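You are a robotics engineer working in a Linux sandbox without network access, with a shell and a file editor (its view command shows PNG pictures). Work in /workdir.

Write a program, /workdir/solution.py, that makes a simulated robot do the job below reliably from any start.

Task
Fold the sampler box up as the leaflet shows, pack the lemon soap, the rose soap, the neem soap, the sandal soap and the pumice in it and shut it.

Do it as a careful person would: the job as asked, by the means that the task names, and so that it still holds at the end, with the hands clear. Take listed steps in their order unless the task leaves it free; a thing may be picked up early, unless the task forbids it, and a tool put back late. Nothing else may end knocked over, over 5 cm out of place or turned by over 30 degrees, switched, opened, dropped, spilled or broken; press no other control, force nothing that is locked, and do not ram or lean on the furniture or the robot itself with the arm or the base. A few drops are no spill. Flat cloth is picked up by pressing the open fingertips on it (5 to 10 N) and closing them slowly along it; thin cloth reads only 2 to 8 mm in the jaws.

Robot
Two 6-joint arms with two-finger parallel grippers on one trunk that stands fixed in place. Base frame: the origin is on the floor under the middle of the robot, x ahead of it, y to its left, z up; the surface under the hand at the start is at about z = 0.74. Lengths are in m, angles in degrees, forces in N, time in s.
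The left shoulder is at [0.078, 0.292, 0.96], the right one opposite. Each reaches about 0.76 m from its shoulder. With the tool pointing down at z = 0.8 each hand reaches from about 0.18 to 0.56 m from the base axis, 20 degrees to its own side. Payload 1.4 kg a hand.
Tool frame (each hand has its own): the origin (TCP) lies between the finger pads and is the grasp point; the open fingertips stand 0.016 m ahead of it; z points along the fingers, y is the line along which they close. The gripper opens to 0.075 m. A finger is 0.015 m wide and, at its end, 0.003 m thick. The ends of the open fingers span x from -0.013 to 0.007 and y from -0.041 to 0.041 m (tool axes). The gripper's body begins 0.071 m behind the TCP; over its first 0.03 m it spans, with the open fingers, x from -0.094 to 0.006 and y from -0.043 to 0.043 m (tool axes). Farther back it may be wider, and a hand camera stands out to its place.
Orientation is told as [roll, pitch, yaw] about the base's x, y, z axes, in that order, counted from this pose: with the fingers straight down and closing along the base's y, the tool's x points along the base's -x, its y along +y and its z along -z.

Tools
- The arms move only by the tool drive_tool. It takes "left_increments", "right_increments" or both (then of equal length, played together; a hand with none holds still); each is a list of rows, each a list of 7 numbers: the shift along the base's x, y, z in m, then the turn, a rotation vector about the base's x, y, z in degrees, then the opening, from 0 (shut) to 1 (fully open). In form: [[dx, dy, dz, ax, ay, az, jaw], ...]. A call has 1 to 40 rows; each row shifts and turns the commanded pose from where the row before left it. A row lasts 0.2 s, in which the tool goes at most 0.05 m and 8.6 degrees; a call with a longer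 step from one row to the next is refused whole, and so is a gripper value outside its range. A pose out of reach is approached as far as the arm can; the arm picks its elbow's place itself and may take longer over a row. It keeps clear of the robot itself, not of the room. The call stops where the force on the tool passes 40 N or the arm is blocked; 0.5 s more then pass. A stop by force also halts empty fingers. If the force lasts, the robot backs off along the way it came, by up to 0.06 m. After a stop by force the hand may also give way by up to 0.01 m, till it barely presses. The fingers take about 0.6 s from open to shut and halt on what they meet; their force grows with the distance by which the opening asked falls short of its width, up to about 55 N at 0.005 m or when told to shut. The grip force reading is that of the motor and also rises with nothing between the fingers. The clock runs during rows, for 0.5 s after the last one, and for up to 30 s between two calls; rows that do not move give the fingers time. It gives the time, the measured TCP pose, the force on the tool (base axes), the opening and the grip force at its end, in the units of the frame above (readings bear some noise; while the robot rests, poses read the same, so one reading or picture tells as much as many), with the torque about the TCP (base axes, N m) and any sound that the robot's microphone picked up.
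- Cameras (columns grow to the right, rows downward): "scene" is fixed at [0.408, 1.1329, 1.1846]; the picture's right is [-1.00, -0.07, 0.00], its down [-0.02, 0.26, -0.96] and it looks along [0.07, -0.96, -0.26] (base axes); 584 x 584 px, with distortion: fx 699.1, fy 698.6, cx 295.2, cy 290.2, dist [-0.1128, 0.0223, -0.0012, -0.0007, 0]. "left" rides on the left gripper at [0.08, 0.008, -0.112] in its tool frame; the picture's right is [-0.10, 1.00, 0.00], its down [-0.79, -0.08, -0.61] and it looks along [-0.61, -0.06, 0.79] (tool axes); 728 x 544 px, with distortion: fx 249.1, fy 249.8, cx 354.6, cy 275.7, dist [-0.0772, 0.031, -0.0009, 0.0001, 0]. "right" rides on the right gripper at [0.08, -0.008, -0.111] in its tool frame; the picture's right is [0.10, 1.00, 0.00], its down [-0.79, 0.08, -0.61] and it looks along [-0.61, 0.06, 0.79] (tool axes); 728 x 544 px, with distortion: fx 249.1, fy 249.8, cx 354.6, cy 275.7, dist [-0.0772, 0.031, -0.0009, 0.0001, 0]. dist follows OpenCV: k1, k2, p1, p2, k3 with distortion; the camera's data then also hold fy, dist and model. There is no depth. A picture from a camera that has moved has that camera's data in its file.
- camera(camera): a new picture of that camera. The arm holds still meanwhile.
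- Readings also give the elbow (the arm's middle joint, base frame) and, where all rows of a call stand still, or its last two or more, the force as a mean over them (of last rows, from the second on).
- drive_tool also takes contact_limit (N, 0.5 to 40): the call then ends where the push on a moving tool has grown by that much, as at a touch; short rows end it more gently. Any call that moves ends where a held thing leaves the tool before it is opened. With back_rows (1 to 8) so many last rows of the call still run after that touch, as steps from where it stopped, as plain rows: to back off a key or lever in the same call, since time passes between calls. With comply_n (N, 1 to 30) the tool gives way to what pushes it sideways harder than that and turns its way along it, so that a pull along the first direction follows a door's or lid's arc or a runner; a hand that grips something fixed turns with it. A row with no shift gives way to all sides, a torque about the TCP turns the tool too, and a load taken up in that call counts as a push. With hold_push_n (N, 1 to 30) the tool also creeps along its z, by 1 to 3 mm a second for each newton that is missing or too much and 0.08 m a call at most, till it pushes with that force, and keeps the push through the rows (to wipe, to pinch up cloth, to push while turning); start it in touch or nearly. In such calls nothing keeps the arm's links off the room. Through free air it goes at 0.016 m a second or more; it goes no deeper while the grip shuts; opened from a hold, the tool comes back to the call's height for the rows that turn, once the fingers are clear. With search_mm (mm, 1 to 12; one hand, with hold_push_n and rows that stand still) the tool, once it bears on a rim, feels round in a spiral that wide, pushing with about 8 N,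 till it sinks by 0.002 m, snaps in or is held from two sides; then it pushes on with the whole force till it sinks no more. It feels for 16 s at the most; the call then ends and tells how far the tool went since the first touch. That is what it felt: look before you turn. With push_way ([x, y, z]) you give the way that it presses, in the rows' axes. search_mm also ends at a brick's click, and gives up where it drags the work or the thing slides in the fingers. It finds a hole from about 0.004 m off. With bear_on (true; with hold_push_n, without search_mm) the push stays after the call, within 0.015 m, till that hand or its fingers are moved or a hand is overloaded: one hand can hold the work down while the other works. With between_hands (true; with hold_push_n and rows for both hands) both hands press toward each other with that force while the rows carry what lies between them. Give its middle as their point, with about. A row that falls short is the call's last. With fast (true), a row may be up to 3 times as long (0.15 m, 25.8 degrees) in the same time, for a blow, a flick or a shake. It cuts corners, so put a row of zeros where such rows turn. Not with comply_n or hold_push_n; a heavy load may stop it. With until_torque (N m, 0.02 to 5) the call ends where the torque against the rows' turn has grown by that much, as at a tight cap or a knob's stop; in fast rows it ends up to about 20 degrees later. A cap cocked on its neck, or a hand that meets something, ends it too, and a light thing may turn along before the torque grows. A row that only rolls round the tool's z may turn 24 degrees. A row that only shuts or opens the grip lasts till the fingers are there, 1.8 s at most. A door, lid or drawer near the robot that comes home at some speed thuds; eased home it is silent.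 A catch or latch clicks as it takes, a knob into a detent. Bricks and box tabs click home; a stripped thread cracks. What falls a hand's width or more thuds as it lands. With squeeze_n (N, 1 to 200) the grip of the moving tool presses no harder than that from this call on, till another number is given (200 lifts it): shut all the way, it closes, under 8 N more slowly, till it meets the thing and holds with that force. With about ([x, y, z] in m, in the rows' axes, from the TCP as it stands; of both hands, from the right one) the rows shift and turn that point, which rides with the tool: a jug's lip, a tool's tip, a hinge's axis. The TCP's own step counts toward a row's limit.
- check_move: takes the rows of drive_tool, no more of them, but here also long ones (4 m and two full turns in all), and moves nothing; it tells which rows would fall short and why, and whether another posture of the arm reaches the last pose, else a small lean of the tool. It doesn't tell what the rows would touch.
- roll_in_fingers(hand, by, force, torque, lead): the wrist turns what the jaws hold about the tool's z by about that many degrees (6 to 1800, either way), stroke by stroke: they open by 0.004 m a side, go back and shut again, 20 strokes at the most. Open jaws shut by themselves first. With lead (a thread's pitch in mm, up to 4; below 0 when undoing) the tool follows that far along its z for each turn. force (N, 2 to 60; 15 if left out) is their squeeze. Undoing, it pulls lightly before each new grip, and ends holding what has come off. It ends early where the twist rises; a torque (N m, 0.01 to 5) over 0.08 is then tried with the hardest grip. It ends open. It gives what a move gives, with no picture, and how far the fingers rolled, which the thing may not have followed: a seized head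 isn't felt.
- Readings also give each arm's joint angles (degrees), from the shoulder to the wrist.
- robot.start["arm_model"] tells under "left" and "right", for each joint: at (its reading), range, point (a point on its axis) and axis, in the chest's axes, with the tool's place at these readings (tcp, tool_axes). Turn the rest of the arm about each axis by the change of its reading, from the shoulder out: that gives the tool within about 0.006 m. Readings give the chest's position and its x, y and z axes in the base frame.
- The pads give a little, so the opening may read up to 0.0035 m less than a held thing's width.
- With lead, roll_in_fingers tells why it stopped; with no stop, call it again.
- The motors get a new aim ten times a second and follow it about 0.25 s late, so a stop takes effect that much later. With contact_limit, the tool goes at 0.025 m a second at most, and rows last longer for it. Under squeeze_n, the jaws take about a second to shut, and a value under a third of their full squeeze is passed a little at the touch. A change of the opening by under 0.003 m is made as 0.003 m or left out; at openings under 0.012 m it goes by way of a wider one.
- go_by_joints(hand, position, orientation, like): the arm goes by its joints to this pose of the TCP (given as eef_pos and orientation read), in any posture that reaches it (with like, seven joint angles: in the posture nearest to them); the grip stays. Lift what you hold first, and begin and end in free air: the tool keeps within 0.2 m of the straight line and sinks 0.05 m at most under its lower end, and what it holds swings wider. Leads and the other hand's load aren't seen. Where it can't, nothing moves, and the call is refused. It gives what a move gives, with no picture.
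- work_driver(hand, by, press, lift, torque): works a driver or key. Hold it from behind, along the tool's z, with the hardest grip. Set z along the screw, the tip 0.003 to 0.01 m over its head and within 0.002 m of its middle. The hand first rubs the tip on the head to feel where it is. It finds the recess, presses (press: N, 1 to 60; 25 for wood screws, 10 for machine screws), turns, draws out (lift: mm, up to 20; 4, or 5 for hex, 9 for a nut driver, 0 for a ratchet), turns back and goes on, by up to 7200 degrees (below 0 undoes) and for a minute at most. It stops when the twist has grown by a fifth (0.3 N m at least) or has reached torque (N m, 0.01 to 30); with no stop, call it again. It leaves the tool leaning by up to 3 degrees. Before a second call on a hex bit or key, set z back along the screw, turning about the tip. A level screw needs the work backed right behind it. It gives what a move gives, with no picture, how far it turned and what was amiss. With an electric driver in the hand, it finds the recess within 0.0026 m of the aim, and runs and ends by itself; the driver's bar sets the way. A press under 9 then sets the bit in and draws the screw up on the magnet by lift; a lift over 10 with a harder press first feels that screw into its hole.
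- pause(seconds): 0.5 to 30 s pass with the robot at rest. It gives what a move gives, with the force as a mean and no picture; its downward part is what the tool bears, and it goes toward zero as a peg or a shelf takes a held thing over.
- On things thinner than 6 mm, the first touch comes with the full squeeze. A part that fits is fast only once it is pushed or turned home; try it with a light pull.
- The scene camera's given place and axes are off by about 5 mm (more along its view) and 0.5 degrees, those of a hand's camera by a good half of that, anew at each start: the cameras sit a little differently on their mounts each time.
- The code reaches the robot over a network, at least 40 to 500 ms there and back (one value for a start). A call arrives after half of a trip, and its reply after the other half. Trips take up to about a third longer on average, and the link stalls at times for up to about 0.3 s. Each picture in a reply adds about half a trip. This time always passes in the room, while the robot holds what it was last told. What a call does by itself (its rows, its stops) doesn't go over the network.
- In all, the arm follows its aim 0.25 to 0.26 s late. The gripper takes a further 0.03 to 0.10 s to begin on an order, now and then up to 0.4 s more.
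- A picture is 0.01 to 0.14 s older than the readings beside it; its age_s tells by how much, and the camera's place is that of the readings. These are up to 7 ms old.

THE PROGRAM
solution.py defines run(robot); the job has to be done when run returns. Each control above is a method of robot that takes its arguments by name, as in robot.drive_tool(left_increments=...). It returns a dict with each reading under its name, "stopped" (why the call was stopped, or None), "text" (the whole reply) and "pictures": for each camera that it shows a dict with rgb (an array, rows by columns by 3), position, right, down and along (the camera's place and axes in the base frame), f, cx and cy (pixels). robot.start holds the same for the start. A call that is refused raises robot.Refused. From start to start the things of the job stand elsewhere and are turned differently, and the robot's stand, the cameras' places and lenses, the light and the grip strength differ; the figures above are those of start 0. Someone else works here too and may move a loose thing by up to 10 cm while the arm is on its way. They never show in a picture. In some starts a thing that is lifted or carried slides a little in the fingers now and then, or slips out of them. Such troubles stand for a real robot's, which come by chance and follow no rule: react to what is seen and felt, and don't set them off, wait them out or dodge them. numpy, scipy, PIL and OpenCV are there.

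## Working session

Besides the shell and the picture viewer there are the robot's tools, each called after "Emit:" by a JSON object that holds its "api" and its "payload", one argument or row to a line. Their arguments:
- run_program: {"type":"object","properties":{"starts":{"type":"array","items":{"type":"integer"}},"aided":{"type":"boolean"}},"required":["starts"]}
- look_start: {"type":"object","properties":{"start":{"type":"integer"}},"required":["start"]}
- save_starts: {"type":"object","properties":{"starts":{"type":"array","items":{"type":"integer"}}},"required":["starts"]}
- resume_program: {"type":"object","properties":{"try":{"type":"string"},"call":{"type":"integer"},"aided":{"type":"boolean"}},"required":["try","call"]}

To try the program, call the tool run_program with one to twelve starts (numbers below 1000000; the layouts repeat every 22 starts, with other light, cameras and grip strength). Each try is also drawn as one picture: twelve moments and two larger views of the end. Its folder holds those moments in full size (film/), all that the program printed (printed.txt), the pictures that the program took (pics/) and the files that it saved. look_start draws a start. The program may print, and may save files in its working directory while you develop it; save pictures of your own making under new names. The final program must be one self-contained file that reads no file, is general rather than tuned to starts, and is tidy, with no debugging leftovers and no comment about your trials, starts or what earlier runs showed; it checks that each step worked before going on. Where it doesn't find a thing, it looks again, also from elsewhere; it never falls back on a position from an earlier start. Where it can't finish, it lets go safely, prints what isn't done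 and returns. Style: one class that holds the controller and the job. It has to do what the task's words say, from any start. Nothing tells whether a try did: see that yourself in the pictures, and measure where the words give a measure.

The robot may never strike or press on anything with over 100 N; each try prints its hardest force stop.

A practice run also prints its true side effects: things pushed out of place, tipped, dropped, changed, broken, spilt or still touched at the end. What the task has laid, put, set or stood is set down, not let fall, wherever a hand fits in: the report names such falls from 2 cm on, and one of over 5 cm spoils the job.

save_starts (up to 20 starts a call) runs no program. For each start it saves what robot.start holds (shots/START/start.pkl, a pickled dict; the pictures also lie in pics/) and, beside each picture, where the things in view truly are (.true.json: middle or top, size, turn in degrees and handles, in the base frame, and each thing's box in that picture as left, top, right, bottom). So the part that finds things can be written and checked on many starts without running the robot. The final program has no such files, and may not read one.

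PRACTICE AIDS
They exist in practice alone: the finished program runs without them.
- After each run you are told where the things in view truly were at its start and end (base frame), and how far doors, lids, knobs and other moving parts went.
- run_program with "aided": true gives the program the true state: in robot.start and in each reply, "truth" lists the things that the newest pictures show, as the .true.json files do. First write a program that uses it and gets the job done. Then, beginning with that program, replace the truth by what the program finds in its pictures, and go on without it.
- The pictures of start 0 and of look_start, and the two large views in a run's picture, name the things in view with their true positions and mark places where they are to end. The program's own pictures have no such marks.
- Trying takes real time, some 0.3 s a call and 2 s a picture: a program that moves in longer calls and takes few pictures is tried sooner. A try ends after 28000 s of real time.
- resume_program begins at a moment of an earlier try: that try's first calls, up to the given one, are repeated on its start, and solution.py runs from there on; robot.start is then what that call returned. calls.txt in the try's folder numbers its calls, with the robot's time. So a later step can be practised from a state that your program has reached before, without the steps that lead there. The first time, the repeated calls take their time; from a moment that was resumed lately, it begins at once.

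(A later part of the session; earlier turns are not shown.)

```bash
cd /workdir; cat prog/a_geo.py
```

```text
"""Folds the sampler box as the leaflet shows, packs the four soaps and the pumice in it and shuts it.

Lengths are in mm, angles in degrees, forces in N; z counts from the table. A side s is +1 (left) or -1 (right),
for the hands as for the box. The box's axes start in the middle of its base: u toward the lid, v to the left.
"""
import math
from collections import namedtuple
from types import SimpleNamespace

import cv2
import numpy as np
from scipy.linalg import block_diag
from scipy.optimize import minimize, nnls
from scipy.spatial.transform import Rotation

TABLE = np.array([0, 0, 740.0])
SIDES = (1, -1)
HAND = {1: 'left', -1: 'right'}
EX, EY, EZ = np.eye(3)
DOWN = np.diag([-1.0, 1.0, -1.0])


# ---------------------------------------------------------------- turns and solids

def cs(a):
    return math.cos(math.radians(a)), math.sin(math.radians(a))


def Rx(a):
    c, s = cs(a)
    return np.array([[1, 0, 0], [0, c, -s], [0, s, c]])


def Ry(a):
    c, s = cs(a)
    return np.array([[c, 0, s], [0, 1, 0], [-s, 0, c]])


def Rz(a):
    c, s = cs(a)
    return np.array([[c, -s, 0], [s, c, 0], [0, 0, 1]])


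def turn(vector):
    return cv2.Rodrigues(np.radians(np.asarray(vector, float)))[0]


def turn_of(R):
    return Rotation.from_matrix(R).as_rotvec(degrees=True)


def wrap(a, period=360):
    return (a + period / 2) % period - period / 2


def unit(v):
    return v / (np.linalg.norm(v, axis=-1, keepdims=True) + 1e-12)


def vec(*a):
    return np.array(a, float)


def cuboid(xs, ys, zs):
    return np.array([[x, y, z] for x in xs for y in ys for z in zs], float)


def rod(a, b, radius):
    u = unit(np.cross(np.subtract(b, a), [0.3, 0.5, 0.81]))
    v = unit(np.cross(np.subtract(b, a), u))
    return np.array([end + radius * (cs(t)[0] * u + cs(t)[1] * v) for end in (a, b) for t in range(0, 360, 45)])


def gap(A, B):
    """Distance between the convex hulls of two sets of points."""
    middle = A.mean(0)
    M = np.zeros((5, len(A) + len(B)))
    M[:3] = np.vstack([A - middle, middle - B]).T
    M[3, :len(A)] = M[4, len(A):] = 1e5
    return np.linalg.norm(M[:3] @ nnls(M, vec(0, 0, 0, 1e5, 1e5), maxiter=2000)[0])


def clearance(solids, others, enough):
    """Least distance between two lists of convex solids, or 'enough' where it is more."""
    if not solids or not others:
        return enough
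    (lo, hi), (lo2, hi2) = [[np.array([f(p, 0) for p in ps]) for f in (np.min, np.max)] for ps in (solids, others)]
    apart = np.linalg.norm(np.maximum(0, np.maximum(lo[:, None] - hi2, lo2 - hi[:, None])), axis=2)
    for k in np.argsort(apart, axis=None):
        i, j = divmod(k, len(others))
        if apart[i, j] >= enough or enough < 0.5:
            break
        enough = min(enough, gap(solids[i], others[j]))
    return enough


# ---------------------------------------------------------------- the arms

JOINT_LOW, JOINT_HIGH = vec(-148, -88, 2, -88, 2, -118), vec(173, 118, 175, 88, 178, 118)
JOINT_STIFFNESS = vec(320, 380, 300, 20, 15, 10) * 1000
FLANGE_TO_TCP = vec(44, 0, 166.3)
TIP = vec(0, 0, 16)
PAD = vec(-2, 0, 16)
FINGER = [(16, -8, 4, 2.5), (-8, -28, 5, 6.5), (-28, -46, 6, 15), (-40, -58, 6, 20), (-56, -94, 6, 24)]
GRIPPER = [cuboid((-96, 8), (-43, 43), (-62, -92)), rod((-44, 0, -92), (-44, 0, -195), 31),
           cuboid((-15, 75), (-10, 10), (-112, -124)), cuboid((72, 102), (-18, 18), (-103, -133))]
WRIST_MOTOR = rod((-100, 0, 0), (30, 0, 0), 32)
WRIST_LINK = cuboid((-35, 35), (-35, 35), (-30, 60))
FOREARM = cuboid((-88, -32), (-30, 30), (30, 245))
BEAM = cuboid((-200, 155), (-500, 500), (32, 113))


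def chain(s, q):
    """The place and the axes of each of an arm's six joints."""
    base, R1 = vec(60, 300 * s, 220), Rz(-s * q[0])
    shoulder, R2 = base + 20 * R1[:, 0], R1 @ Ry(q[1])
    elbow, R3 = shoulder + 264 * R2[:, 2], R2 @ Ry(q[2])
    wrist, R4 = elbow + R3 @ vec(-60, 0, 245), R3 @ Ry(q[3])
    flange, R5 = wrist + 74 * R4[:, 2], R4 @ Rx(s * (90 - q[4]))
    return np.array([base, shoulder, elbow, wrist, flange, flange]), [R1, R2, R3, R4, R5, R5 @ Rz(-s * q[5])]


def forward(s, q):
    places, axes = chain(s, q)
    return places[5] + axes[5] @ FLANGE_TO_TCP, axes[5]


def inverse(s, p, R):
    """The joint angles for a pose, and how many degrees they keep from their limits (below 0: out of reach)."""
    w = p - R @ FLANGE_TO_TCP - vec(60, 300 * s, 220)
    heading = math.degrees(math.atan2(w[1], w[0]))
    M = Rz(-heading) @ R
    sway = -math.degrees(math.asin(max(-1, min(1, M[1, 2]))))
    pitch = math.degrees(math.atan2(M[0, 2], M[2, 2])) % 360
    N = (Ry(pitch) @ Rx(sway)).T @ M
    roll = math.degrees(math.atan2(N[1, 0], N[0, 0]))
    out, up = math.hypot(w[0], w[1]) - 20 - 74 * cs(pitch)[1], w[2] - 74 * cs(pitch)[0]
    upper, lower = 264, math.hypot(60, 245)
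    k = (out * out + up * up - upper * upper - lower * lower) / (2 * upper * lower)
    bend = math.acos(max(-1, min(1, k)))
    q2 = math.degrees(math.atan2(out, up) - math.atan2(lower * math.sin(bend), upper + lower * math.cos(bend)))
    q3 = math.degrees(bend + math.atan2(60, 245))
    q = vec(-s * heading, q2, q3, pitch - q2 - q3, 90 - s * sway, -s * roll)
    stretch = math.degrees(bend) - 15 if k < 1 else -15 - 300 * (k - 1)
    return q, min((q - JOINT_LOW).min(), (JOINT_HIGH - q).min(), stretch)


def jacobian(s, q, point):
    """The shift of a point of the tool, per radian of each joint, and each joint's axis."""
    places, (R1, _, _, R4, _, R6) = chain(s, q)
    axes = np.array([-s * EZ, R1[:, 1], R1[:, 1], R1[:, 1], -s * R4[:, 0], -s * R6[:, 2]])
    return np.cross(axes, places[5] + R6 @ (FLANGE_TO_TCP + point) - places), axes


def error_modes(s, q):
    """How the tool's true pose may differ from its reading: joint offsets, the arm's and the tool's mounting."""
    p, R = forward(s, q)
    shifts, axes = jacobian(s, q, np.zeros(3))
    joints = np.c_[np.radians(shifts), axes] * vec(1.5, 1.5, 1.5, 4, 4, 4)[:, None]
    lean = np.c_[np.radians(np.cross([EX, EY], p - vec(60, 300 * s, 180))), [EX, EY]] * 0.7
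    return np.vstack([joints, lean, 8 * np.eye(3, 6), block_diag(R.T, 0.4 * R.T)]).T


def finger_solids(jaw):
    solids = []
    for s in SIDES:
        for pair in zip(FINGER, FINGER[1:]):
            solids.append(np.array([[x, s * (jaw / 2 + y), z] for z, a, b, t in pair for x in (a, b) for y in (0, t)]))
        solids.append(cuboid((-94, 6), (s * jaw / 2, s * (jaw / 2 + 24)), (-56, -72)))
    return solids


def finger_points(jaw, sides=SIDES, length=72):
    """Points along the edges of the fingers, from their tips."""
    zs = np.arange(16, 16 - length - 1, -2.0)
    table = np.array(FINGER[::-1])
    a, b, t = [np.interp(zs, table[:, 0], column) for column in table.T[1:]]
    return np.vstack([np.c_[x, s * (jaw / 2 + y), zs - 16] for s in sides for x in (a, b) for y in (0 * t, t)])


def foremost(points, direction):
    """The point that leads in a direction, evened out where several do."""
    along = points @ direction
    weight = np.exp((along - along.max()) / 0.8)
    return weight @ points / weight.sum()


def arm_solids(s, q, p, R, jaw):
    """The gripper at pose p, R and the links of its arm."""
    places, axes = chain(s, q)
    links = [places[4] + WRIST_MOTOR @ axes[3].T, places[3] + WRIST_LINK @ axes[3].T, places[2] + FOREARM @ axes[2].T]
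    return [p + part @ R.T for part in finger_solids(jaw) + GRIPPER] + links


def upright(lean=0, pitch=0, yaw=0):
    """Fingers down, closing along v; the hand leans to the left by lean and toward the lid by pitch."""
    return Ry(pitch) @ Rx(-lean) @ Rz(yaw) @ DOWN


def sideways(s, lean, pitch=0):
    """Fingers down, closing along u, camera outward; the hand leans out to its own side."""
    return upright(s * lean, pitch, -90 * s)


# ---------------------------------------------------------------- the box

def mirrored(half):
    return half + [(u, -v) for u, v in half[::-1]]


def cut_blank():
    """Each panel: its parent, a point of its crease, the way from there into the panel, its flat outline."""
    panels = {
        'base': (None, (0, 0), (0, 0), mirrored([(-64.5, 81.5), (64.5, 81.5)])),
        'front': ('base', (-64.5, 0), (-1, 0), mirrored([(-113.6, 83), (-64.5, 83)])),
        'top': ('front', (-113.6, 0), (-1, 0), mirrored([(-120.2, 79.3), (-113.6, 79.3)])),
        'inner': ('top', (-120.2, 0), (-1, 0),
                  mirrored([(-166, 28), (-169, 29), (-169, 62), (-166, 63), (-166, 76.5), (-120.2, 79.3)])),
        'back': ('base', (64.5, 0), (1, 0), mirrored([(64.5, 82), (113.7, 82)])),
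        'lid': ('back', (113.7, 0), (1, 0), mirrored([(113.7, 77), (232.9, 77)])),
        'flap': ('lid', (232.9, 0), (1, 0), mirrored([(232.9, 71.5), (273, 60)]))}
    side = [(-61, 81.5), (-61, 130.5), (61, 130.5), (61, 81.5)]
    ears = {-1: [(-119.5, 85.5), (-119.5, 119), (-100, 129), (-61, 129), (-61, 85.5)],
            1: [(61, 85.5), (61, 128), (97.5, 128), (117, 118), (117, 85.5)]}
    wing = [(119, 77), (122, 87), (129, 96), (139, 104), (151, 111), (164, 117.3), (210, 117.3), (225, 77)]
    for s in SIDES:
        panels['side', s] = ('base', (0, s * 81.5), (0, s), [(u, s * v) for u, v in side[::s]])
        for end, ear in ears.items():
            panels['ear', s, end] = (('side', s), (end * 61, 0), (end, 0), [(u, s * v) for u, v in ear[::s]])
        panels['wing', s] = ('lid', (0, s * 77), (0, s), [(u, s * v) for u, v in wing[::s]])
    keys = list(panels)
    return keys, [SimpleNamespace(parent=keys.index(parent or 'base'), crease=vec(*at, 1.5),
                                  axis=vec(way[1], -way[0], 0), outline=np.array(outline, float))
                  for parent, at, way, outline in panels.values()]


def carried_by():
    """Tells for panel i and crease k whether folding k moves i."""
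    moves = np.eye(len(PANELS), dtype=bool)
    for i, panel in enumerate(PANELS):
        moves[i] |= moves[panel.parent]
    return moves


def edge_samples():
    """Points along the panels' edges, halfway through the card; cut tells a cut edge from a crease."""
    rows = []
    for i, panel in enumerate(PANELS):
        creases = [p for k, p in enumerate(PANELS) if k and (k == i or p.parent == i)]
        for a, b in zip(panel.outline, np.roll(panel.outline, -1, 0)):
            length, along = np.linalg.norm(b - a), unit(b - a)
            cut = not any(abs(np.cross(p.axis, vec(*a, 1.5) - p.crease)[2]) + abs(np.cross(p.axis, vec(*along, 0))[2])
                          < 0.01 for p in creases)
            if length > 8:
                for d in np.linspace(2.5, length - 2.5, int(length / 5) + 1):
                    rows.append([i, cut, length, *(a + d * along), 1.5, *along, 0, -along[1], along[0], 0])
    rows = np.array(rows)
    return SimpleNamespace(panel=rows[:, 0].astype(int), cut=rows[:, 1] > 0, length=rows[:, 2],
                           point=rows[:, 3:6], along=rows[:, 6:9], out=rows[:, 9:12])


def bounding_planes():
    """Each panel as twelve planes: a point p lies inside where normal . p <= offset for all of them."""
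    planes = []
    for panel in PANELS:
        hull = cv2.convexHull(panel.outline.astype(np.float32))[:, 0].astype(float)
        along = unit(np.roll(hull, -1, 0) - hull)
        rows = [[t[1], -t[0], 0, t[1] * p[0] - t[0] * p[1]] for p, t in zip(hull, along)] + [[0, 0, 1, 3]]
        planes.append(rows + [[0, 0, -1, 0]] * (12 - len(rows)))
    planes = np.array(planes)
    return planes[..., :3], planes[..., 3]


FOLDS, PANELS = cut_blank()
CARRIED = carried_by()
EDGES = edge_samples()
NORMALS, OFFSETS = bounding_planes()
SLABS = [np.array([[u, v, z] for u, v in panel.outline for z in (0, 3)]) for panel in PANELS]


def panel_frames(state):
    """Axes and origins that take each flat panel to its place. state: x, y, z, roll, pitch, heading, the folds."""
    axes, origins = [Rz(state[5]) @ Ry(state[4]) @ Rx(state[3])], [state[:3]]
    for panel, angle in zip(PANELS[1:], state[6:]):
        R = axes[panel.parent] @ turn(panel.axis * angle)
        origins.append(origins[panel.parent] + (axes[panel.parent] - R) @ panel.crease)
        axes.append(R)
    return np.array(axes), np.array(origins)


def box_solids(state):
    return [origin + slab @ R.T for slab, R, origin in zip(SLABS, *panel_frames(state))]


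def first_hit(frames, eye, points):
    """How far toward each point (1: at the point) a ray from the eye first meets the card; inf where it doesn't."""
    axes, origins = frames
    normals = NORMALS @ axes.transpose(0, 2, 1)
    room = (OFFSETS - (normals @ (eye - origins)[:, :, None])[..., 0]).astype(np.float32)
    rate = normals.astype(np.float32) @ (points - eye).T.astype(np.float32) + np.float32(1e-9)
    t = room[:, :, None] / rate
    enter, leave = np.where(rate < 0, t, 0).max(1), np.where(rate > 0, t, np.inf).min(1)
    return np.where(enter < leave, enter, np.inf).min(0)


def lid_frame(back, lid, tipped=0):
    """The lid's crease and axes in the box's axes, with the tray tipped over its front edge."""
    edge = vec(-66, 0, 1.5)
    crease = vec(64.5, 0, 1.5) + 49.2 * Ry(-back)[:, 0]
    return edge + Ry(-tipped) @ (crease - edge), Ry(-tipped - back - lid)
```

```bash
cd /workdir; cat prog/b_see.py; cat prog/c_find.py
```

```text
# ---------------------------------------------------------------- pictures

def make_view(picture):
    """A picture with its camera, white-balanced, and maps of card colour and of thin dark lines."""
    rgb = cv2.GaussianBlur(np.asarray(picture['rgb'], np.float32), (0, 0), 0.6)
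    some = rgb[::4, ::4].reshape(-1, 3)
    some = some[(some.mean(1) > 35) & (some.max(1) < 245)]
    some /= some.mean(1, keepdims=True)
    tint = some[:, 0] - some[:, 2]
    rgb /= np.median(some[np.abs(tint - np.sort(tint)[len(tint) // 4]) < 0.12], 0)
    red, green, blue = cv2.split(rgb)
    total = red + green + blue + 20
    warm, leafy = (red - blue) / total, (green - (red + blue) / 2) / total
    card = np.clip(warm / 0.125, 0, 1) * np.clip((0.33 - warm) / 0.05, 0, 1)
    card *= np.clip((0.06 - np.abs(leafy - 0.008)) / 0.025, 0, 1)
    light = np.log(total)
    dark = cv2.morphologyEx(light, cv2.MORPH_BLACKHAT, np.ones((9, 9))) * (cv2.blur(card, (7, 7)) > 0.6)
    return SimpleNamespace(
        eye=np.array(picture['position']) * 1000 - TABLE,
        axes=np.array([picture['right'], picture['down'], picture['along']], float).T,
        focal=vec(picture['f'], picture.get('fy', picture['f'])), centre=vec(picture['cx'], picture['cy']),
        lens=np.array(picture.get('dist', np.zeros(5)), float), grey=total / 3, warm=warm, leafy=leafy,
        card=card, dark=dark, screen=np.full(total.shape, np.inf, np.float32))


def moved(view, shift, pivot):
    """The view with its camera shifted and turned about a pivot."""
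    R = turn(shift[3:])
    return SimpleNamespace(**{**vars(view), 'eye': pivot + shift[:3] + R @ (view.eye - pivot), 'axes': R @ view.axes})


def project(view, points):
    seen = (points - view.eye) @ view.axes
    x, y = (seen[:, :2] / np.maximum(seen[:, 2:], 5)).T
    k1, k2, p1, p2, k3 = view.lens
    r2 = np.minimum(x * x + y * y, 6)
    radial = 1 + r2 * (k1 + r2 * (k2 + r2 * k3))
    bent = np.c_[x * radial + 2 * p1 * x * y + p2 * (r2 + 2 * x * x), y * radial + 2 * p2 * x * y + p1 * (r2 + 2 * y * y)]
    return np.clip(bent * view.focal + view.centre, -9999, 9999), seen[:, 2]


def rays(view, pixels):
    flat = ((np.array(pixels, float) - view.centre) / view.focal).reshape(-1, 1, 2)
    flat = cv2.undistortPointsIter(flat, np.eye(3), view.lens, None, None, (3, 30, 1e-9))[:, 0]
    return np.c_[flat, np.ones(len(flat))] @ view.axes.T


def on_plane(view, pixels, z):
    d = rays(view, pixels)
    return view.eye + d * ((z - view.eye[2]) / np.minimum(d[:, 2:], -1e-3))


def sample(image, pixels, outside=0.0):
    pixels = np.asarray(pixels, np.float32)
    flat = pixels.reshape(len(pixels), -1, 2)
    return cv2.remap(image, flat, None, cv2.INTER_LINEAR, borderValue=outside).reshape(pixels.shape[:-1])


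def screen_off(view, solids, margin):
    """Notes from what depth on the solids hide the picture."""
    for solid in solids:
        pixels, depth = project(view, solid)
        if depth.max() > 20:
            near = max(depth.min(), 20)
            patch = np.zeros(view.screen.shape, np.uint8)
            hull = cv2.convexHull(pixels.astype(np.int32))
            cv2.fillConvexPoly(patch, hull, 1)
            cv2.polylines(patch, [hull], True, 1, int(2 * min(margin * view.focal[0] / max(depth.mean(), 20), 30)) + 3)
            np.minimum(view.screen, near, out=view.screen, where=patch > 0)


def in_sight(view, pixels, depth):
    height, width = view.screen.shape
    x, y = np.moveaxis(np.round(pixels).astype(int), -1, 0)
    inside = (x > 3) & (y > 3) & (x < width - 4) & (y < height - 4) & (depth > 30)
    return inside & (view.screen[np.clip(y, 0, height - 1), np.clip(x, 0, width - 1)] > depth + 3)


def seen_edges(view, state, picked):
    """Those of the picked edge samples that show: on the box's outline, or as a cut edge in front of more card."""
    frames = panel_frames(state)
    index = np.flatnonzero(picked)
    R = frames[0][EDGES.panel[index]]
    point, along, out = [np.einsum('nij,nj->ni', R, a[index]) for a in (EDGES.point, EDGES.along, EDGES.out)]
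    point += frames[1][EDGES.panel[index]]
    ray = unit(point - view.eye)
    across = unit(np.cross(ray, along))
    across *= np.sign((across * out).sum(1, keepdims=True) + 1e-9)
    pixel, depth = project(view, point)
    tangent, step = project(view, point + along)[0] - pixel, project(view, point + across)[0] - pixel
    normal = unit(step - unit(tangent) * (step * unit(tangent)).sum(1, keepdims=True))
    scale = np.maximum((step * normal).sum(1), 1e-3)
    rim = 1.5 * np.where(EDGES.cut[index], np.abs((across * R[:, :, 2]).sum(1)), 1)
    probes = [point + across * (rim + off / scale)[:, None] for off in (1.2, 4)] + [point + 0.3 * out]
    near, far, own = first_hit(frames, view.eye, np.vstack(probes)).reshape(3, -1)
    outline = np.isinf(near) & np.isinf(far)
    facing = EDGES.cut[index] & ((out * ray).sum(1) * scale < -0.5) & (own > 1 - 2 / np.maximum(depth, 5))
    pixel += normal * (rim * scale * outline)[:, None]
    keep = (outline | facing) & in_sight(view, pixel, depth)
    found = dict(index=index, point=point, across=across, pixel=pixel, tangent=tangent, normal=normal, scale=scale,
                 outline=outline, worth=np.minimum(1, np.linalg.norm(tangent, axis=1) * 1.5))
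    return SimpleNamespace(frames=frames, **{name: a[keep] for name, a in found.items()})


def edge_response(view, edges, reach):
    """How much the picture looks like each edge, pixel by pixel across it."""
    offsets = np.arange(-reach - 2, reach + 3)
    line = edges.pixel[:, None] + offsets[:, None] * edges.normal[:, None]
    card = np.mean([sample(view.card, line + k * edges.tangent[:, None], np.nan) for k in (-1, 1)], 0)
    dark = np.mean([sample(view.dark, line + k * edges.tangent[:, None]) for k in (-4, -2, 0, 2, 4)], 0)
    step = np.nan_to_num(card[:, :-4] + card[:, 1:-3] - card[:, 3:-1] - card[:, 4:]) / 1.6
    ridge = (dark[:, 1:-3] + 2 * dark[:, 2:-2] + dark[:, 3:-1]) / 4
    return np.where(edges.outline[:, None], step, np.tanh(ridge / 0.4))


def edge_score(view, state, picked):
    edges = seen_edges(view, state, picked)
    if not len(edges.index):
        return 0.0
    return edges.worth @ (np.clip(edge_response(view, edges, 1).max(1), 0, 0.8) - 0.33)


def edge_gradients(edges, state, pivot):
    """How each edge moves across the picture with the box's pose, its folds and the camera's pose."""
    axes, origins = edges.frames
    moment = np.cross(edges.point, edges.across)

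    def turning(about, through):
        return np.radians(moment @ about.T + edges.across @ np.cross(through, about).T)

    creases = origins + np.einsum('nij,nj->ni', axes, [p.crease for p in PANELS])
    hinges = np.einsum('nij,nj->ni', axes, [p.axis for p in PANELS])
    folds = turning(hinges, creases) * CARRIED[EDGES.panel[edges.index]]
    return np.c_[edges.across, turning(Rz(state[5]).T, state[:3]), folds[:, 1:],
                 -edges.across, -turning(np.eye(3), pivot)]


def settle(view, pivot, guess, prior, spread, picked, ranges):
    """Fits box and camera to the picked edges. Gives the fit, its information and how many edges matched."""
    stiffness = np.linalg.inv(spread)
    information, hits, shown = stiffness, np.zeros(len(PANELS)), np.zeros(len(PANELS))
    for reach in ranges:
        aimed = moved(view, guess[20:], pivot)
        edges = seen_edges(aimed, guess, picked)
        if len(edges.index) < 5:
            break
        response = edge_response(aimed, edges, reach + 1)
        offsets, rows = np.arange(-reach, reach + 1), np.arange(len(response))
        best = (response[:, 1:-1] * np.exp(-0.3 * (offsets / reach) ** 2)).argmax(1)
        before, peak, after = [response[rows, best + k] for k in range(3)]
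        shift = offsets[best] + np.clip((after - before) / np.maximum(4 * peak - 2 * before - 2 * after, 1e-3), -1, 1)
        found = (peak > 0.35) & in_sight(aimed, edges.pixel + shift[:, None] * edges.normal,
                                         project(aimed, edges.point)[1])
        J = edge_gradients(edges, guess, pivot)
        noise = np.hypot(np.where(edges.outline, 0.5, 1.0) / edges.scale, 0.3)
        weight = found * edges.worth / (noise ** 2 * np.maximum(1, EDGES.length[edges.index] / 15))
        change = np.zeros(26)
        for loose in (1, 0.6, 0.35, 0.25):
            miss = shift - J @ change * edges.scale
            trust = weight / (1 + (miss / max(1.2, reach * loose)) ** 2) ** 2
            information = stiffness + J.T @ (J * trust[:, None])
            change = np.linalg.solve(information, J.T @ (trust * shift / edges.scale) + stiffness @ (prior - guess))
        guess = guess + change
        owner = EDGES.panel[edges.index]
        hits = np.bincount(owner, edges.worth * (found & (np.abs(miss) < 1.5)), len(PANELS))
        shown = np.bincount(owner, edges.worth * (edges.outline | found), len(PANELS))
    return guess, information, hits, shown


def track(view, pivot, prior, spread):
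    """Finds the box near where it is expected. prior: the box's state and the camera's shift."""
    sigma = np.r_[0, np.sqrt(np.diag(spread))[6:20]]
    doubtful = sigma > 4.01
    known = ~CARRIED[:, doubtful].any(1)[EDGES.panel]
    edges = seen_edges(moved(view, prior[20:], pivot), prior, known)
    reach = 4
    if len(edges.index):
        J = edge_gradients(edges, prior, pivot) * edges.scale[:, None]
        reach = int(np.clip(2.5 * np.sqrt(np.median(((J @ spread) * J).sum(1))) + 3, 5, 36))
    ranges = [r for r in (36, 26, 18, 12, 8, 5) if r < reach]
    guess = settle(view, pivot, prior, prior, spread, known, [reach] + ranges + [3])[0]
    aimed = moved(view, guess[20:], pivot)
    for k in np.flatnonzero(doubtful):
        if doubtful[:k][CARRIED[k, :k]].any():
            continue
        doubtful[k] = False
        picked = (CARRIED[:, k] & ~CARRIED[:, doubtful].any(1))[EDGES.panel]
        angles = prior[5 + k] + np.arange(-3 * sigma[k], 3 * sigma[k], 2.0)
        angles = angles[(angles > -45) & (angles < 175)]
        scores = np.array([edge_score(aimed, np.r_[guess[:5 + k], a, guess[6 + k:]], picked) for a in angles])
        scores -= 0.25 * ((angles - prior[5 + k]) / sigma[k]) ** 2
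        best = angles[scores.argmax()]
        if scores.max() > 1.5 + max(scores[np.abs(angles - best) > 13].max(initial=0), 0):
            guess[5 + k] = best
        else:
            doubtful[k] = True
    return settle(view, pivot, guess, prior, spread, ~CARRIED[:, doubtful].any(1)[EDGES.panel], (4, 3, 2))


def table_grid(step):
    xs, ys = np.arange(0, 900, step), np.arange(-600, 600, step)
    return np.stack(np.broadcast_arrays(xs[:, None], ys, 0), 2).astype(float)


def from_above(view, image, grid):
    """A map of the picture laid on the table, and where it can be seen."""
    pixels, depth = project(view, grid.reshape(-1, 3))
    pixels, depth = pixels.reshape(*grid.shape[:2], 2), depth.reshape(grid.shape[:2])
    return sample(image, pixels), in_sight(view, pixels, depth)


def search_box(view, state, headings, step=4):
    """Looks for the box's outline all over the table. Gives the state that fits best, and how well."""
    grid = table_grid(step)
    card, seen = from_above(view, view.card, grid)
    card = np.pad((2 * card - 1) * seen, 50).astype(np.float32)
    best = (0, state)
    for heading in headings:
        turned = np.r_[state[:2], 0, 0, 0, heading, state[6:20]]
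        shape = np.zeros((160, 160), np.uint8)
        for solid in box_solids(turned):
            drop = np.minimum(view.eye[2] / np.maximum(view.eye[2] - solid[:, 2:], 1), 4)
            shadow = view.eye[:2] + (solid - view.eye)[:, :2] * drop - state[:2]
            cv2.fillConvexPoly(shape, cv2.convexHull(np.round(shadow[:, ::-1] / step + 80).astype(np.int32)), 1)
        pattern = 2 * shape.astype(np.float32) - cv2.dilate(shape, np.ones((15, 15)))
        pattern *= 1 - 0.7 * cv2.erode(shape, np.ones((13, 13)))
        _, score, _, (j, i) = cv2.minMaxLoc(cv2.matchTemplate(card, pattern, cv2.TM_CCORR) / np.abs(pattern).sum())
        if score > best[0]:
            best = (score, np.r_[grid[0, 0, :2] + vec(i + 30, j + 30) * step, turned[2:]])
    return best[1], best[0]


def find_fingertips(view, p, R, jaw):
    """Where the camera sees the open fingertips, less where they should be, in the tool's axes; or None."""
    pixels = []
    for s in SIDES:
        x, y = project(view, (p + R @ vec(4, s * (jaw / 2 + 1), 16))[None])[0][0].astype(int) - (22, 20)
        patch = cv2.resize(view.grey[y:y + 50, x:x + 44], None, fx=4, fy=4, interpolation=cv2.INTER_CUBIC)
        finger, ground = np.percentile(patch[-30:], 10), min(np.median(patch[:30]), np.percentile(patch[:120], 40))
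        labels = cv2.connectedComponents((patch < (finger + ground) / 2).astype(np.uint8))[1]
        label = np.bincount(labels[-1][labels[-1] > 0], minlength=1).argmax()
        ys, xs = np.nonzero(labels == label)
        if label == 0 or ys.min() < 8 or ground - finger < 25 or np.ptp(xs[ys < ys.min() + 12]) > 34:
            return None
        pixels.append((x + (xs[ys < ys.min() + 8].mean() + 0.5) / 4 - 0.5, y + ys.min() / 4 - 0.5))
    a, b = rays(view, pixels)
    far = np.linalg.lstsq(np.c_[a, -b], R[:, 1] * (jaw + 3.5), rcond=None)[0]
    return R.T @ (view.eye + (a * far[0] + b * far[1]) / 2 - p) - vec(5.6, 0, 15.5)


def find_table_edge(view, y, limit):
    """The x of the table's near edge, if it lies short of limit: the strongest straight step up in brightness."""
    grid = np.stack(np.broadcast_arrays(np.arange(120, limit, 2)[:, None], np.arange(y - 260, y + 260, 4), 0), 2)
    light, seen = from_above(view, np.log(view.grey + 10), grid)
    plain = seen & (from_above(view, np.hypot(view.warm, view.leafy), grid)[0] < 0.05)
    both = plain[6:] & plain[:-6]
    step = (np.minimum(np.abs(light[6:] - light[:-6]), 0.15) * both).sum(1) / np.maximum(both.sum(1), 25)
    return grid[step.argmax() + 3, 0, 0] if step.max() > 0.06 else None


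# each soap's hue, how far that may stray, and its saturation
SOAPS = {'lemon soap': (22, 9, 0.33), 'rose soap': (-46, 11, 0.15), 'neem soap': (88, 22, 0.2),
         'sandal soap': (-8, 6, 0.35), 'pumice': (-127, 22, 0.16)}
SOAP_SIZE = vec(52, 34, 18)
LABEL = np.array([[0.43 * cs(a)[0], 0.41 * cs(a)[1], 0.5] for a in range(0, 360, 20)])
BLOCK = cuboid(*[(-0.5, 0.5)] * 3)


def soap_corners(soap):
    return soap.place + (BLOCK * soap.size) @ Rz(soap.yaw).T


def colour_map(view, name):
    """How much each pixel has a soap's colour."""
    hue, stray, typical = SOAPS[name]
    saturation = np.hypot(view.warm, 1.155 * view.leafy) / typical
    off = np.abs(wrap(np.degrees(np.arctan2(1.155 * view.leafy, view.warm)) - hue))
    return np.clip((stray - off) / 3 + 1, 0, 1) * np.clip((saturation - 0.25) / 0.3, 0, 1) * (saturation < 1.9)


def fit_soap(view, colour, place, size):
    """The block of this size, near this place, whose picture best overlaps the colour."""
    (x, y), depth = [a[0] for a in project(view, place[None])]
    half = int(60 * view.focal[0] / depth) + 4
    corner = np.maximum(0, [int(x) - half, int(y) - half])
    window = np.s_[corner[1]:int(y) + half, corner[0]:int(x) + half]
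    seen = view.screen[window] > depth
    patch = colour[window] * seen
    shape = np.vstack([BLOCK * (size - 1.2), LABEL * size])

    def overlap(guess):
        pixels = project(view, vec(*guess[:2], place[2]) + shape @ Rz(2 * guess[2]).T)[0]
        pixels = np.round((pixels - corner + 0.5) * 48 - 8).astype(np.int32)
        drawn = np.zeros(3 * np.array(patch.shape), np.uint8)
        cv2.fillConvexPoly(drawn, cv2.convexHull(pixels[:8]), 255, cv2.LINE_8, 4)
        if size[2] < 20:
            cv2.fillConvexPoly(drawn, pixels[8:], 0, cv2.LINE_8, 4)
        drawn = cv2.resize(drawn, patch.shape[::-1], interpolation=cv2.INTER_AREA) * seen / 255
        return 1 - np.abs(drawn - patch).sum() / (drawn.sum() + patch.sum() + 1), drawn.sum()

    def improved(guess, step, tries):
        simplex = guess + step * np.vstack([np.zeros(3), np.eye(3)])
        options = dict(initial_simplex=simplex, maxfev=tries, xatol=0.2, fatol=1e-3)
        return minimize(lambda g: -overlap(g)[0], guess, method='Nelder-Mead', options=options)

    rough = min((improved(vec(*place[:2], yaw / 2), 7, 20) for yaw in (0, 45, 90, 135)), key=lambda fit: fit.fun)
    best = improved(rough.x, 3, 70).x
    soap = SimpleNamespace(place=vec(*best[:2], place[2]), yaw=wrap(2 * best[2], 180), size=size,
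                           match=overlap(best)[0], blur=depth / view.focal[0])
    pixels, depths = project(view, soap_corners(soap))
    soap.whole = in_sight(view, pixels, depths).all()
    return soap


def find_soap(view, name, floor=0):
    """The soap of this name, told by its colour, its size and its pale label; or None."""
    colour = colour_map(view, name)
    mask = cv2.morphologyEx((colour > 0.8).astype(np.uint8), cv2.MORPH_OPEN, np.ones((2, 2)))
    found = []
    for outline in cv2.findContours(cv2.dilate(mask, np.ones((3, 3))), cv2.RETR_EXTERNAL, cv2.CHAIN_APPROX_SIMPLE)[0]:
        pixels = outline[:, 0].astype(float)
        place = on_plane(view, [(pixels.min(0) + pixels.max(0)) / 2], floor + 9)[0]
        area = cv2.contourArea(cv2.convexHull(outline))
        true_area = area * ((place - view.eye) @ view.axes[:, 2] / view.focal[0]) ** 2
        if area > 60 and 400 < true_area < 7000 and 100 < place[0] < 850 and abs(place[1]) < 560:
            soap = fit_soap(view, colour, place, SOAP_SIZE)
            if soap.match < 0.8 and soap.blur < 1.2:
                on_edge = fit_soap(view, colour, on_plane(view, [pixels.mean(0)], floor + 17)[0], SOAP_SIZE[[0, 2, 1]])
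                soap = on_edge if on_edge.match > soap.match + 0.08 else soap
            found.append(soap)
    return max((soap for soap in found if soap.match > 0.68), key=lambda soap: soap.match, default=None)
```

```bash
cd /workdir; cat prog/d_ctl.py; cat dev/off.py
```

```text
# ---------------------------------------------------------------- the robot and the job

# Where a point of the tool is to go, in the box's axes, and the force with which it is to push there.
Way = namedtuple('Way', 'place axes jaw point push', defaults=(PAD, None))
# A pose of the tool in the terms of the robot's readings.
Goal = namedtuple('Goal', 'p R jaw')
CAMERA_MODES = {0: slice(20, 26), 1: slice(26, 43), -1: slice(43, 60)}
LOCAL_ERROR = vec(2, 2, 1.5, 0.25, 0.25, 0.25)
PLAY = vec(0.5, 0.5, 0.4, 0.15, 0.15, 0.12)


def likeness(a, b):
    """How alike the arm's local errors are at two sets of joint angles."""
    return np.exp(-0.5 * ((np.array(a)[:, None] - np.array(b)) ** 2).sum(2) / 25 ** 2)


def shifted(way, x=0, y=0, z=0):
    return way._replace(place=way.place + vec(x, y, z), push=None)


def backed(way, by):
    return shifted(way, *(-by * way.axes[:, 2]))


class BoxFolder:
    """Keeps one joint estimate of the box's pose and folds and of the arms' and cameras' errors, and works by it."""

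    def __init__(self, robot):
        self.robot, self.reading = robot, robot.start
        self.goal = {s: Goal(*self.read_pose(s), min(75, self.width(s))) for s in SIDES}
        self.state = np.r_[400, np.zeros(59)]
        self.spread = np.diag(np.r_[np.ones(6), np.full(14, 0.5), 5, 5, 5, 0.5, 0.5, 0.5, np.ones(34)] ** 2)
        self.visited = {s: SimpleNamespace(q=[], columns=[], whiten=None) for s in SIDES}
        self.mounts = {s: [] for s in SIDES}
        self.origin, self.axes = vec(400, 0, 0), np.eye(3)
        self.soaps, self.packed, self.held = {}, {}, {}
        self.table_edge = None

    # ------------------------------------------------------------ readings and estimates

    def call(self, tool, **arguments):
        reply = getattr(self.robot, tool)(**arguments)
        if tool != 'camera':
            self.reading = reply
        return reply

    def read_pose(self, s):
        R = Rotation.from_euler('xyz', self.reading[HAND[s] + '_orientation'], degrees=True).as_matrix()
        return np.array(self.reading[HAND[s] + '_eef_pos']) * 1000 - TABLE, R @ DOWN

    def width(self, s):
        return self.reading[HAND[s] + '_gripper_width'] * 1000

    def error_map(self, s, q):
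        """The matrix that gives a tool's pose error from the state, and the share of it that no picture has told."""
        M = np.zeros((6, len(self.state)))
        M[:, CAMERA_MODES[s]] = error_modes(s, q)
        visited = self.visited[s]
        if not visited.q:
            return M, 1.0
        weights = visited.whiten @ likeness(visited.q, [q])[:, 0]
        M[:, visited.columns] = np.kron(weights, np.diag(LOCAL_ERROR))
        return M, max(0, 1 - weights @ weights)

    def visit(self, s, q):
        """Adds the local error at a new posture to the state."""
        if self.error_map(s, q)[1] > 0.08:
            visited = self.visited[s]
            visited.q.append(q)
            visited.columns += range(len(self.state), len(self.state) + 6)
            visited.whiten = np.linalg.inv(np.linalg.cholesky(likeness(visited.q, visited.q)))
            self.state, self.spread = np.r_[self.state, np.zeros(6)], block_diag(self.spread, np.eye(6))

    def true_pose(self, s, p, R):
        error = self.error_map(s, inverse(s, p, R)[0])[0] @ self.state
        return p + error[:3], turn(error[3:]) @ R

    def tip(self, s, point=PAD):
        """Where a point of the tool is, in the box's axes."""
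        p, R = self.true_pose(s, *self.read_pose(s))
        return self.axes.T @ (p + R @ point - self.origin)

    def arm(self, s, q=None, jaw=None):
        q = inverse(s, *self.read_pose(s))[0] if q is None else q
        return arm_solids(s, q, *self.true_pose(s, *forward(s, q)), self.width(s) if jaw is None else jaw)

    def angle(self, *fold):
        return self.state[5 + FOLDS.index(fold if len(fold) > 1 else fold[0])]

    def sure(self, *fold):
        i = 5 + FOLDS.index(fold if len(fold) > 1 else fold[0])
        return self.spread[i, i] < 16.1

    def reset(self, i, value, sigma):
        self.state[i], self.spread[i], self.spread[:, i] = value, 0, 0
        self.spread[i, i] = sigma ** 2

    def expect(self, fold, angle, sigma):
        self.reset(5 + FOLDS.index(fold), angle, sigma)

    def doubt(self, shift=3, heading=2, lean=0.4):
        """The box has been touched: it lies on the table, about where it was."""
        for i, sigma in ((0, shift), (1, shift), (5, heading)):
            self.spread[i, i] += sigma ** 2
        for i, sigma in ((2, lean), (3, lean), (4, lean)):
            self.reset(i, 0, sigma)

    def reframe(self):
        self.origin, self.axes = self.state[:3] * (1, 1, 0), Rz(self.state[5])

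    # ------------------------------------------------------------ looking

    def picture(self, s):
        """A new picture of a hand's camera, or of the scene camera (s = 0), with what is known of its error."""
        name = HAND.get(s, 'scene')
        view = make_view(self.call('camera', camera=name)['pictures'][name])
        view.pivot, view.noise = view.eye, 0.3 * PLAY
        view.errors = np.eye(len(self.state))[CAMERA_MODES[0]]
        if s:
            view.pivot, R = self.read_pose(s)
            if self.width(s) > 70 and len(self.mounts[s]) < 9:
                offset = find_fingertips(view, view.pivot, R, self.width(s))
                self.mounts[s] += [offset] if offset is not None and np.abs(offset).max() < 12 else []
            if self.mounts[s]:
                view.eye = view.eye - R @ np.median(self.mounts[s], 0)
            q = inverse(s, view.pivot, R)[0]
            self.visit(s, q)
            view.errors, untold = self.error_map(s, q)
            view.noise = np.sqrt(PLAY ** 2 + untold * LOCAL_ERROR ** 2)
        aimed = self.aimed(view)
        screen_off(aimed, [BEAM], 8)
        for hand in SIDES:
            solids = self.arm(hand)
            margin = 1 if hand == s else 6 if len(self.visited[hand].q) > 2 else 20
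            screen_off(aimed, solids[:-5] if hand == s else solids, margin)
        return view

    def aimed(self, view):
        return moved(view, view.errors @ self.state[:view.errors.shape[1]], view.pivot)

    def learn(self, view):
        """Takes in what a picture tells of the box. False where the box isn't where it was expected."""
        G = np.vstack([np.eye(20, len(self.state)), view.errors])
        prior, spread = G @ self.state, G @ self.spread @ G.T + np.diag(np.r_[np.full(20, 0.02), view.noise] ** 2)
        fit, information, hits, shown = track(view, view.pivot, prior, spread)
        stiffness = np.linalg.inv(spread)
        view.hits, view.shown, view.surprise = hits, shown, (fit - prior) @ stiffness @ (fit - prior)
        if hits.sum() < 20 or hits.sum() < 0.7 * shown.sum() or view.surprise > 90:
            return False
        gain = self.spread @ G.T @ stiffness
        self.state = self.state + gain @ (fit - prior)
        self.spread = self.spread - gain @ (spread - np.linalg.inv(information)) @ gain.T
        self.spread = (self.spread + self.spread.T) / 2
        return True

    def recover(self, view, headings):
        """Looks for the box all over a picture, as after someone has moved it."""
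        before = self.state.copy(), self.spread.copy()
        found, score = search_box(self.aimed(view), self.state, headings)
        if score > 0.2:
            for i, sigma in enumerate((10, 12, 0.5, 0.5, 0.5, 4)):
                self.reset(i, found[i], sigma)
            if self.learn(view) and view.hits.sum() > 40:
                return True
        self.state, self.spread = before
        return False

    def look(self, s):
        """Updates the estimate from a new picture, and gives that picture if the box was found in it."""
        view = self.picture(s)
        if self.learn(view) or self.recover(view, self.state[5] + np.arange(-42, 43, 6)):
            self.reframe()
            return view
        return None

    # ------------------------------------------------------------ moving

    def aim(self, s, way):
        """The goal that takes a hand to a way point."""
        if isinstance(way, Goal):
            return way
        wanted = self.axes @ way.axes
        place = self.origin + self.axes @ np.array(way.place, float) - wanted @ way.point
        p, R = place, wanted
        for _ in range(3):
            error = self.error_map(s, inverse(s, p, R)[0])[0] @ self.state
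            p, R = place - error[:3], turn(-error[3:]) @ wanted
        return self.pushing(s, Goal(p, R, way.jaw), way.push, way.point)

    def pushing(self, s, goal, force, point=PAD):
        """The goal beyond this one at which the soft joints exert a force (in the box's axes) there."""
        q, margin = inverse(s, goal.p, goal.R)
        if force is None or margin < -10:
            return goal
        give = jacobian(s, q, point)[0] @ (self.axes @ np.array(force, float)) / JOINT_STIFFNESS
        return Goal(*forward(s, q + np.degrees(give)), goal.jaw)

    def reachable(self, s, way):
        return inverse(s, *self.aim(s, way)[:2])[1]

    def move(self, paths, step=30, swing=7, **options):
        """Takes the hands along their paths together, in rows of at most step mm and swing degrees."""
        paths = {s: [self.aim(s, way) for way in ways] for s, ways in paths.items()}
        rows, at = {s: [] for s in paths}, {s: self.goal[s] for s in paths}
        for i in range(max(map(len, paths.values()))):
            to = {s: path[min(i, len(path) - 1)] for s, path in paths.items()}
            legs = {s: np.r_[to[s].p - at[s].p, turn_of(to[s].R @ at[s].R.T)] for s in paths}
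            count = max(math.ceil(max(np.linalg.norm(leg[:3]) / step, np.linalg.norm(leg[3:]) / swing, 0.5))
                        for leg in legs.values())
            for s, leg in legs.items():
                jaws = np.clip(np.linspace(at[s].jaw, to[s].jaw, count + 1)[1:] / 75, 0, 1)
                rows[s] += [np.r_[leg[:3] / 1000 / count, leg[3:] / count, jaw].tolist() for jaw in jaws]
            at = to
        for first in range(0, len(next(iter(rows.values()))), 40):
            reply = self.call('drive_tool', **{HAND[s] + '_increments': rows[s][first:first + 40] for s in rows},
                              **options)
            short = [s for s in paths if reply['stopped'] or f'{HAND[s]} hand out of reach' in reply['text']]
            if short:
                break
        self.goal.update(at)
        for s in short:
            self.goal[s] = Goal(*self.read_pose(s), at[s].jaw)
        if reply['stopped']:
            raise RuntimeError(reply['stopped'])
        if any(np.linalg.norm(self.goal[s].p - at[s].p) > 10 for s in short):
            raise RuntimeError('a hand could not reach its place')

    def pause(self, seconds):
        self.call('pause', seconds=seconds)

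    def rise(self, s, by, jaw=None):
        goal = self.goal[s]
        self.move({s: [Goal(goal.p + by * EZ, goal.R, goal.jaw if jaw is None else jaw)]})

    def room(self, s, q, jaw, obstacles):
        """How much nearer than wanted a hand at q comes to the box, the robot or what stands on the table."""
        solids = self.arm(s, q, jaw)
        as_read = arm_solids(s, q, *forward(s, q), jaw)
        load = [cuboid((-32, 32), (-32, 32), (-12, 18)) + solids[0].mean(0) - 8 * EZ] if s in self.held else []
        return vec(clearance(solids + load, obstacles.box, 15), clearance(solids, obstacles.arm, 25),
                   clearance(as_read, obstacles.robot, 18), min(45, *(solid[:, 2].min() for solid in solids + load)))

    def plan(self, s, goal):
        """Joint angles along a path to the goal that keeps clear of everything."""
        other = inverse(-s, *self.read_pose(-s))[0]
        obstacles = SimpleNamespace(box=box_solids(self.state), arm=self.arm(-s) + [BEAM],
                                    robot=arm_solids(-s, other, *forward(-s, other), self.width(-s)) + [BEAM])
        jaw, ends = max(goal.jaw, self.width(s)), [self.goal[s], goal]
        start, end = [inverse(s, e.p, e.R)[0] for e in ends]
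        wanted = np.minimum(self.room(s, start, jaw, obstacles), self.room(s, end, jaw, obstacles)) - 2
        lack = {}

        def leg(a, b):
            far = np.linalg.norm(forward(s, a)[0] - forward(s, b)[0])
            return np.linspace(a, b, 2 + int(max(np.abs(b - a).max() / 7, far / 40)))[1:]

        def lack_on(a, b):
            if (*a, *b) not in lack:
                lack[(*a, *b)] = max((wanted - self.room(s, q, jaw, obstacles)).max()
                                     for q in np.linspace(a, b, 2 * len(leg(a, b)) + 1)[1:])
            return lack[(*a, *b)]

        vias = []
        for e in ends:
            ways = [45 * EZ, -50 * e.R[:, 2], 100 * EZ, vec(0, s * 90, 30), vec(0, s * 140, 90), vec(-40, s * 60, 90)]
            vias.append([q for q, margin in (inverse(s, e.p + way, e.R) for way in ways) if margin > 1])
        routes = [[]] + [[q] for q in vias[0] + vias[1]] + [[a, b] for a in vias[0] for b in vias[1]]
        routes = [list(zip([start] + route, route + [end])) for route in routes]
        routes.sort(key=lambda route: sum(len(leg(a, b)) for a, b in route))
        best = next((route for route in routes if all(lack_on(a, b) <= 0 for a, b in route)), None)
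        best = best or min(routes, key=lambda route: max(lack_on(a, b) for a, b in route))
        return [q for a, b in best for q in leg(a, b)]

    def travel(self, s, way):
        """Takes a hand through free air to a way point, and lets it come to rest."""
        goal = self.aim(s, way)
        if inverse(s, goal.p, goal.R)[1] < -2:
            raise RuntimeError('a place is out of reach')
        self.move({s: [Goal(*forward(s, q), goal.jaw) for q in self.plan(s, goal)] + [goal]}, step=48, swing=8.4)

    def park(self, s):
        """Takes a hand out of the way, to its own side."""
        self.travel(s, Goal(vec(300, self.origin[1] / 2 + s * 250, 150), sideways(s, 20), self.goal[s].jaw))

"""offline helpers for the real program"""
import pickle, glob, json, time, os, sys, copy
exec(''.join(open(f).read() for f in sorted(glob.glob('/workdir/prog/[a-y]_*.py'))))
np.set_printoptions(precision=1, suppress=True, linewidth=220)
TN = {'front wall': 'front', 'wall top': 'top', 'inner wall': 'inner', 'back wall': 'back', 'lid': 'lid', 'lid flap': 'flap'}
for _s in SIDES: TN.update({f'{HAND[_s]} side': ('side', _s), f'{HAND[_s]} front ear': ('ear', _s, -1), f'{HAND[_s]} back ear': ('ear', _s, 1), f'{HAND[_s]} lid wing': ('wing', _s)})
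AB = ['', 'F', 'T', 'I', 'B', 'L', 'P', 'sl', 'fl', 'bl', 'wl', 'sr', 'fr', 'br', 'wr']
def rundir(n, start='*'): return sorted(glob.glob('/workdir/runs/*'))[-1] if n == 'last' else glob.glob(f'/workdir/runs/{int(n):03d}_start{start}')[0]
def png_for(d, meta):
    for f in glob.glob(d + '/pics/*.json'):
        j = json.load(open(f))
        if np.allclose(j.get('position', 9), meta['position'], atol=2e-4) and abs(j.get('age_s', 0) - meta.get('age_s', 0)) < 1e-6: return f[:-5] + '.png'
class Fake:
    def __init__(s, read): s.start = read
    def camera(s, camera): return {'pictures': {camera: s.pic}}
def overlay(B, view, rgb, k=2, state=None):
    a = B.aimed(view); im = cv2.resize(np.ascontiguousarray(rgb[..., ::-1]), None, fx=k, fy=k, interpolation=cv2.INTER_CUBIC)
    m = cv2.resize(np.isfinite(view.screen).astype(np.uint8), None, fx=k, fy=k); cv2.drawContours(im, cv2.findContours(m, cv2.RETR_LIST, 1)[0], -1, (120, 60, 0), 1)
    e = seen_edges(a, B.state if state is None else state, np.ones(len(EDGES.panel), bool))
    for p, o in zip(e.pixel, e.outline): cv2.circle(im, tuple(np.round(((p + 0.5) * k - 0.5) * 16).astype(int)), 20, (0, 0, 255) if o else (0, 255, 0), -1, cv2.LINE_AA, 4)
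    return im
def sheet(ims, c=2, f='/workdir/v/a.png'):
    h, w = max(i.shape[0] for i in ims), max(i.shape[1] for i in ims); ims = [np.pad(i, ((0, h - i.shape[0]), (0, w - i.shape[1]), (0, 0))) for i in ims]
    while len(ims) % c: ims.append(ims[0] * 0)
    cv2.imwrite(f, np.vstack([np.hstack(ims[i:i + c]) for i in range(0, len(ims), c)]))
```

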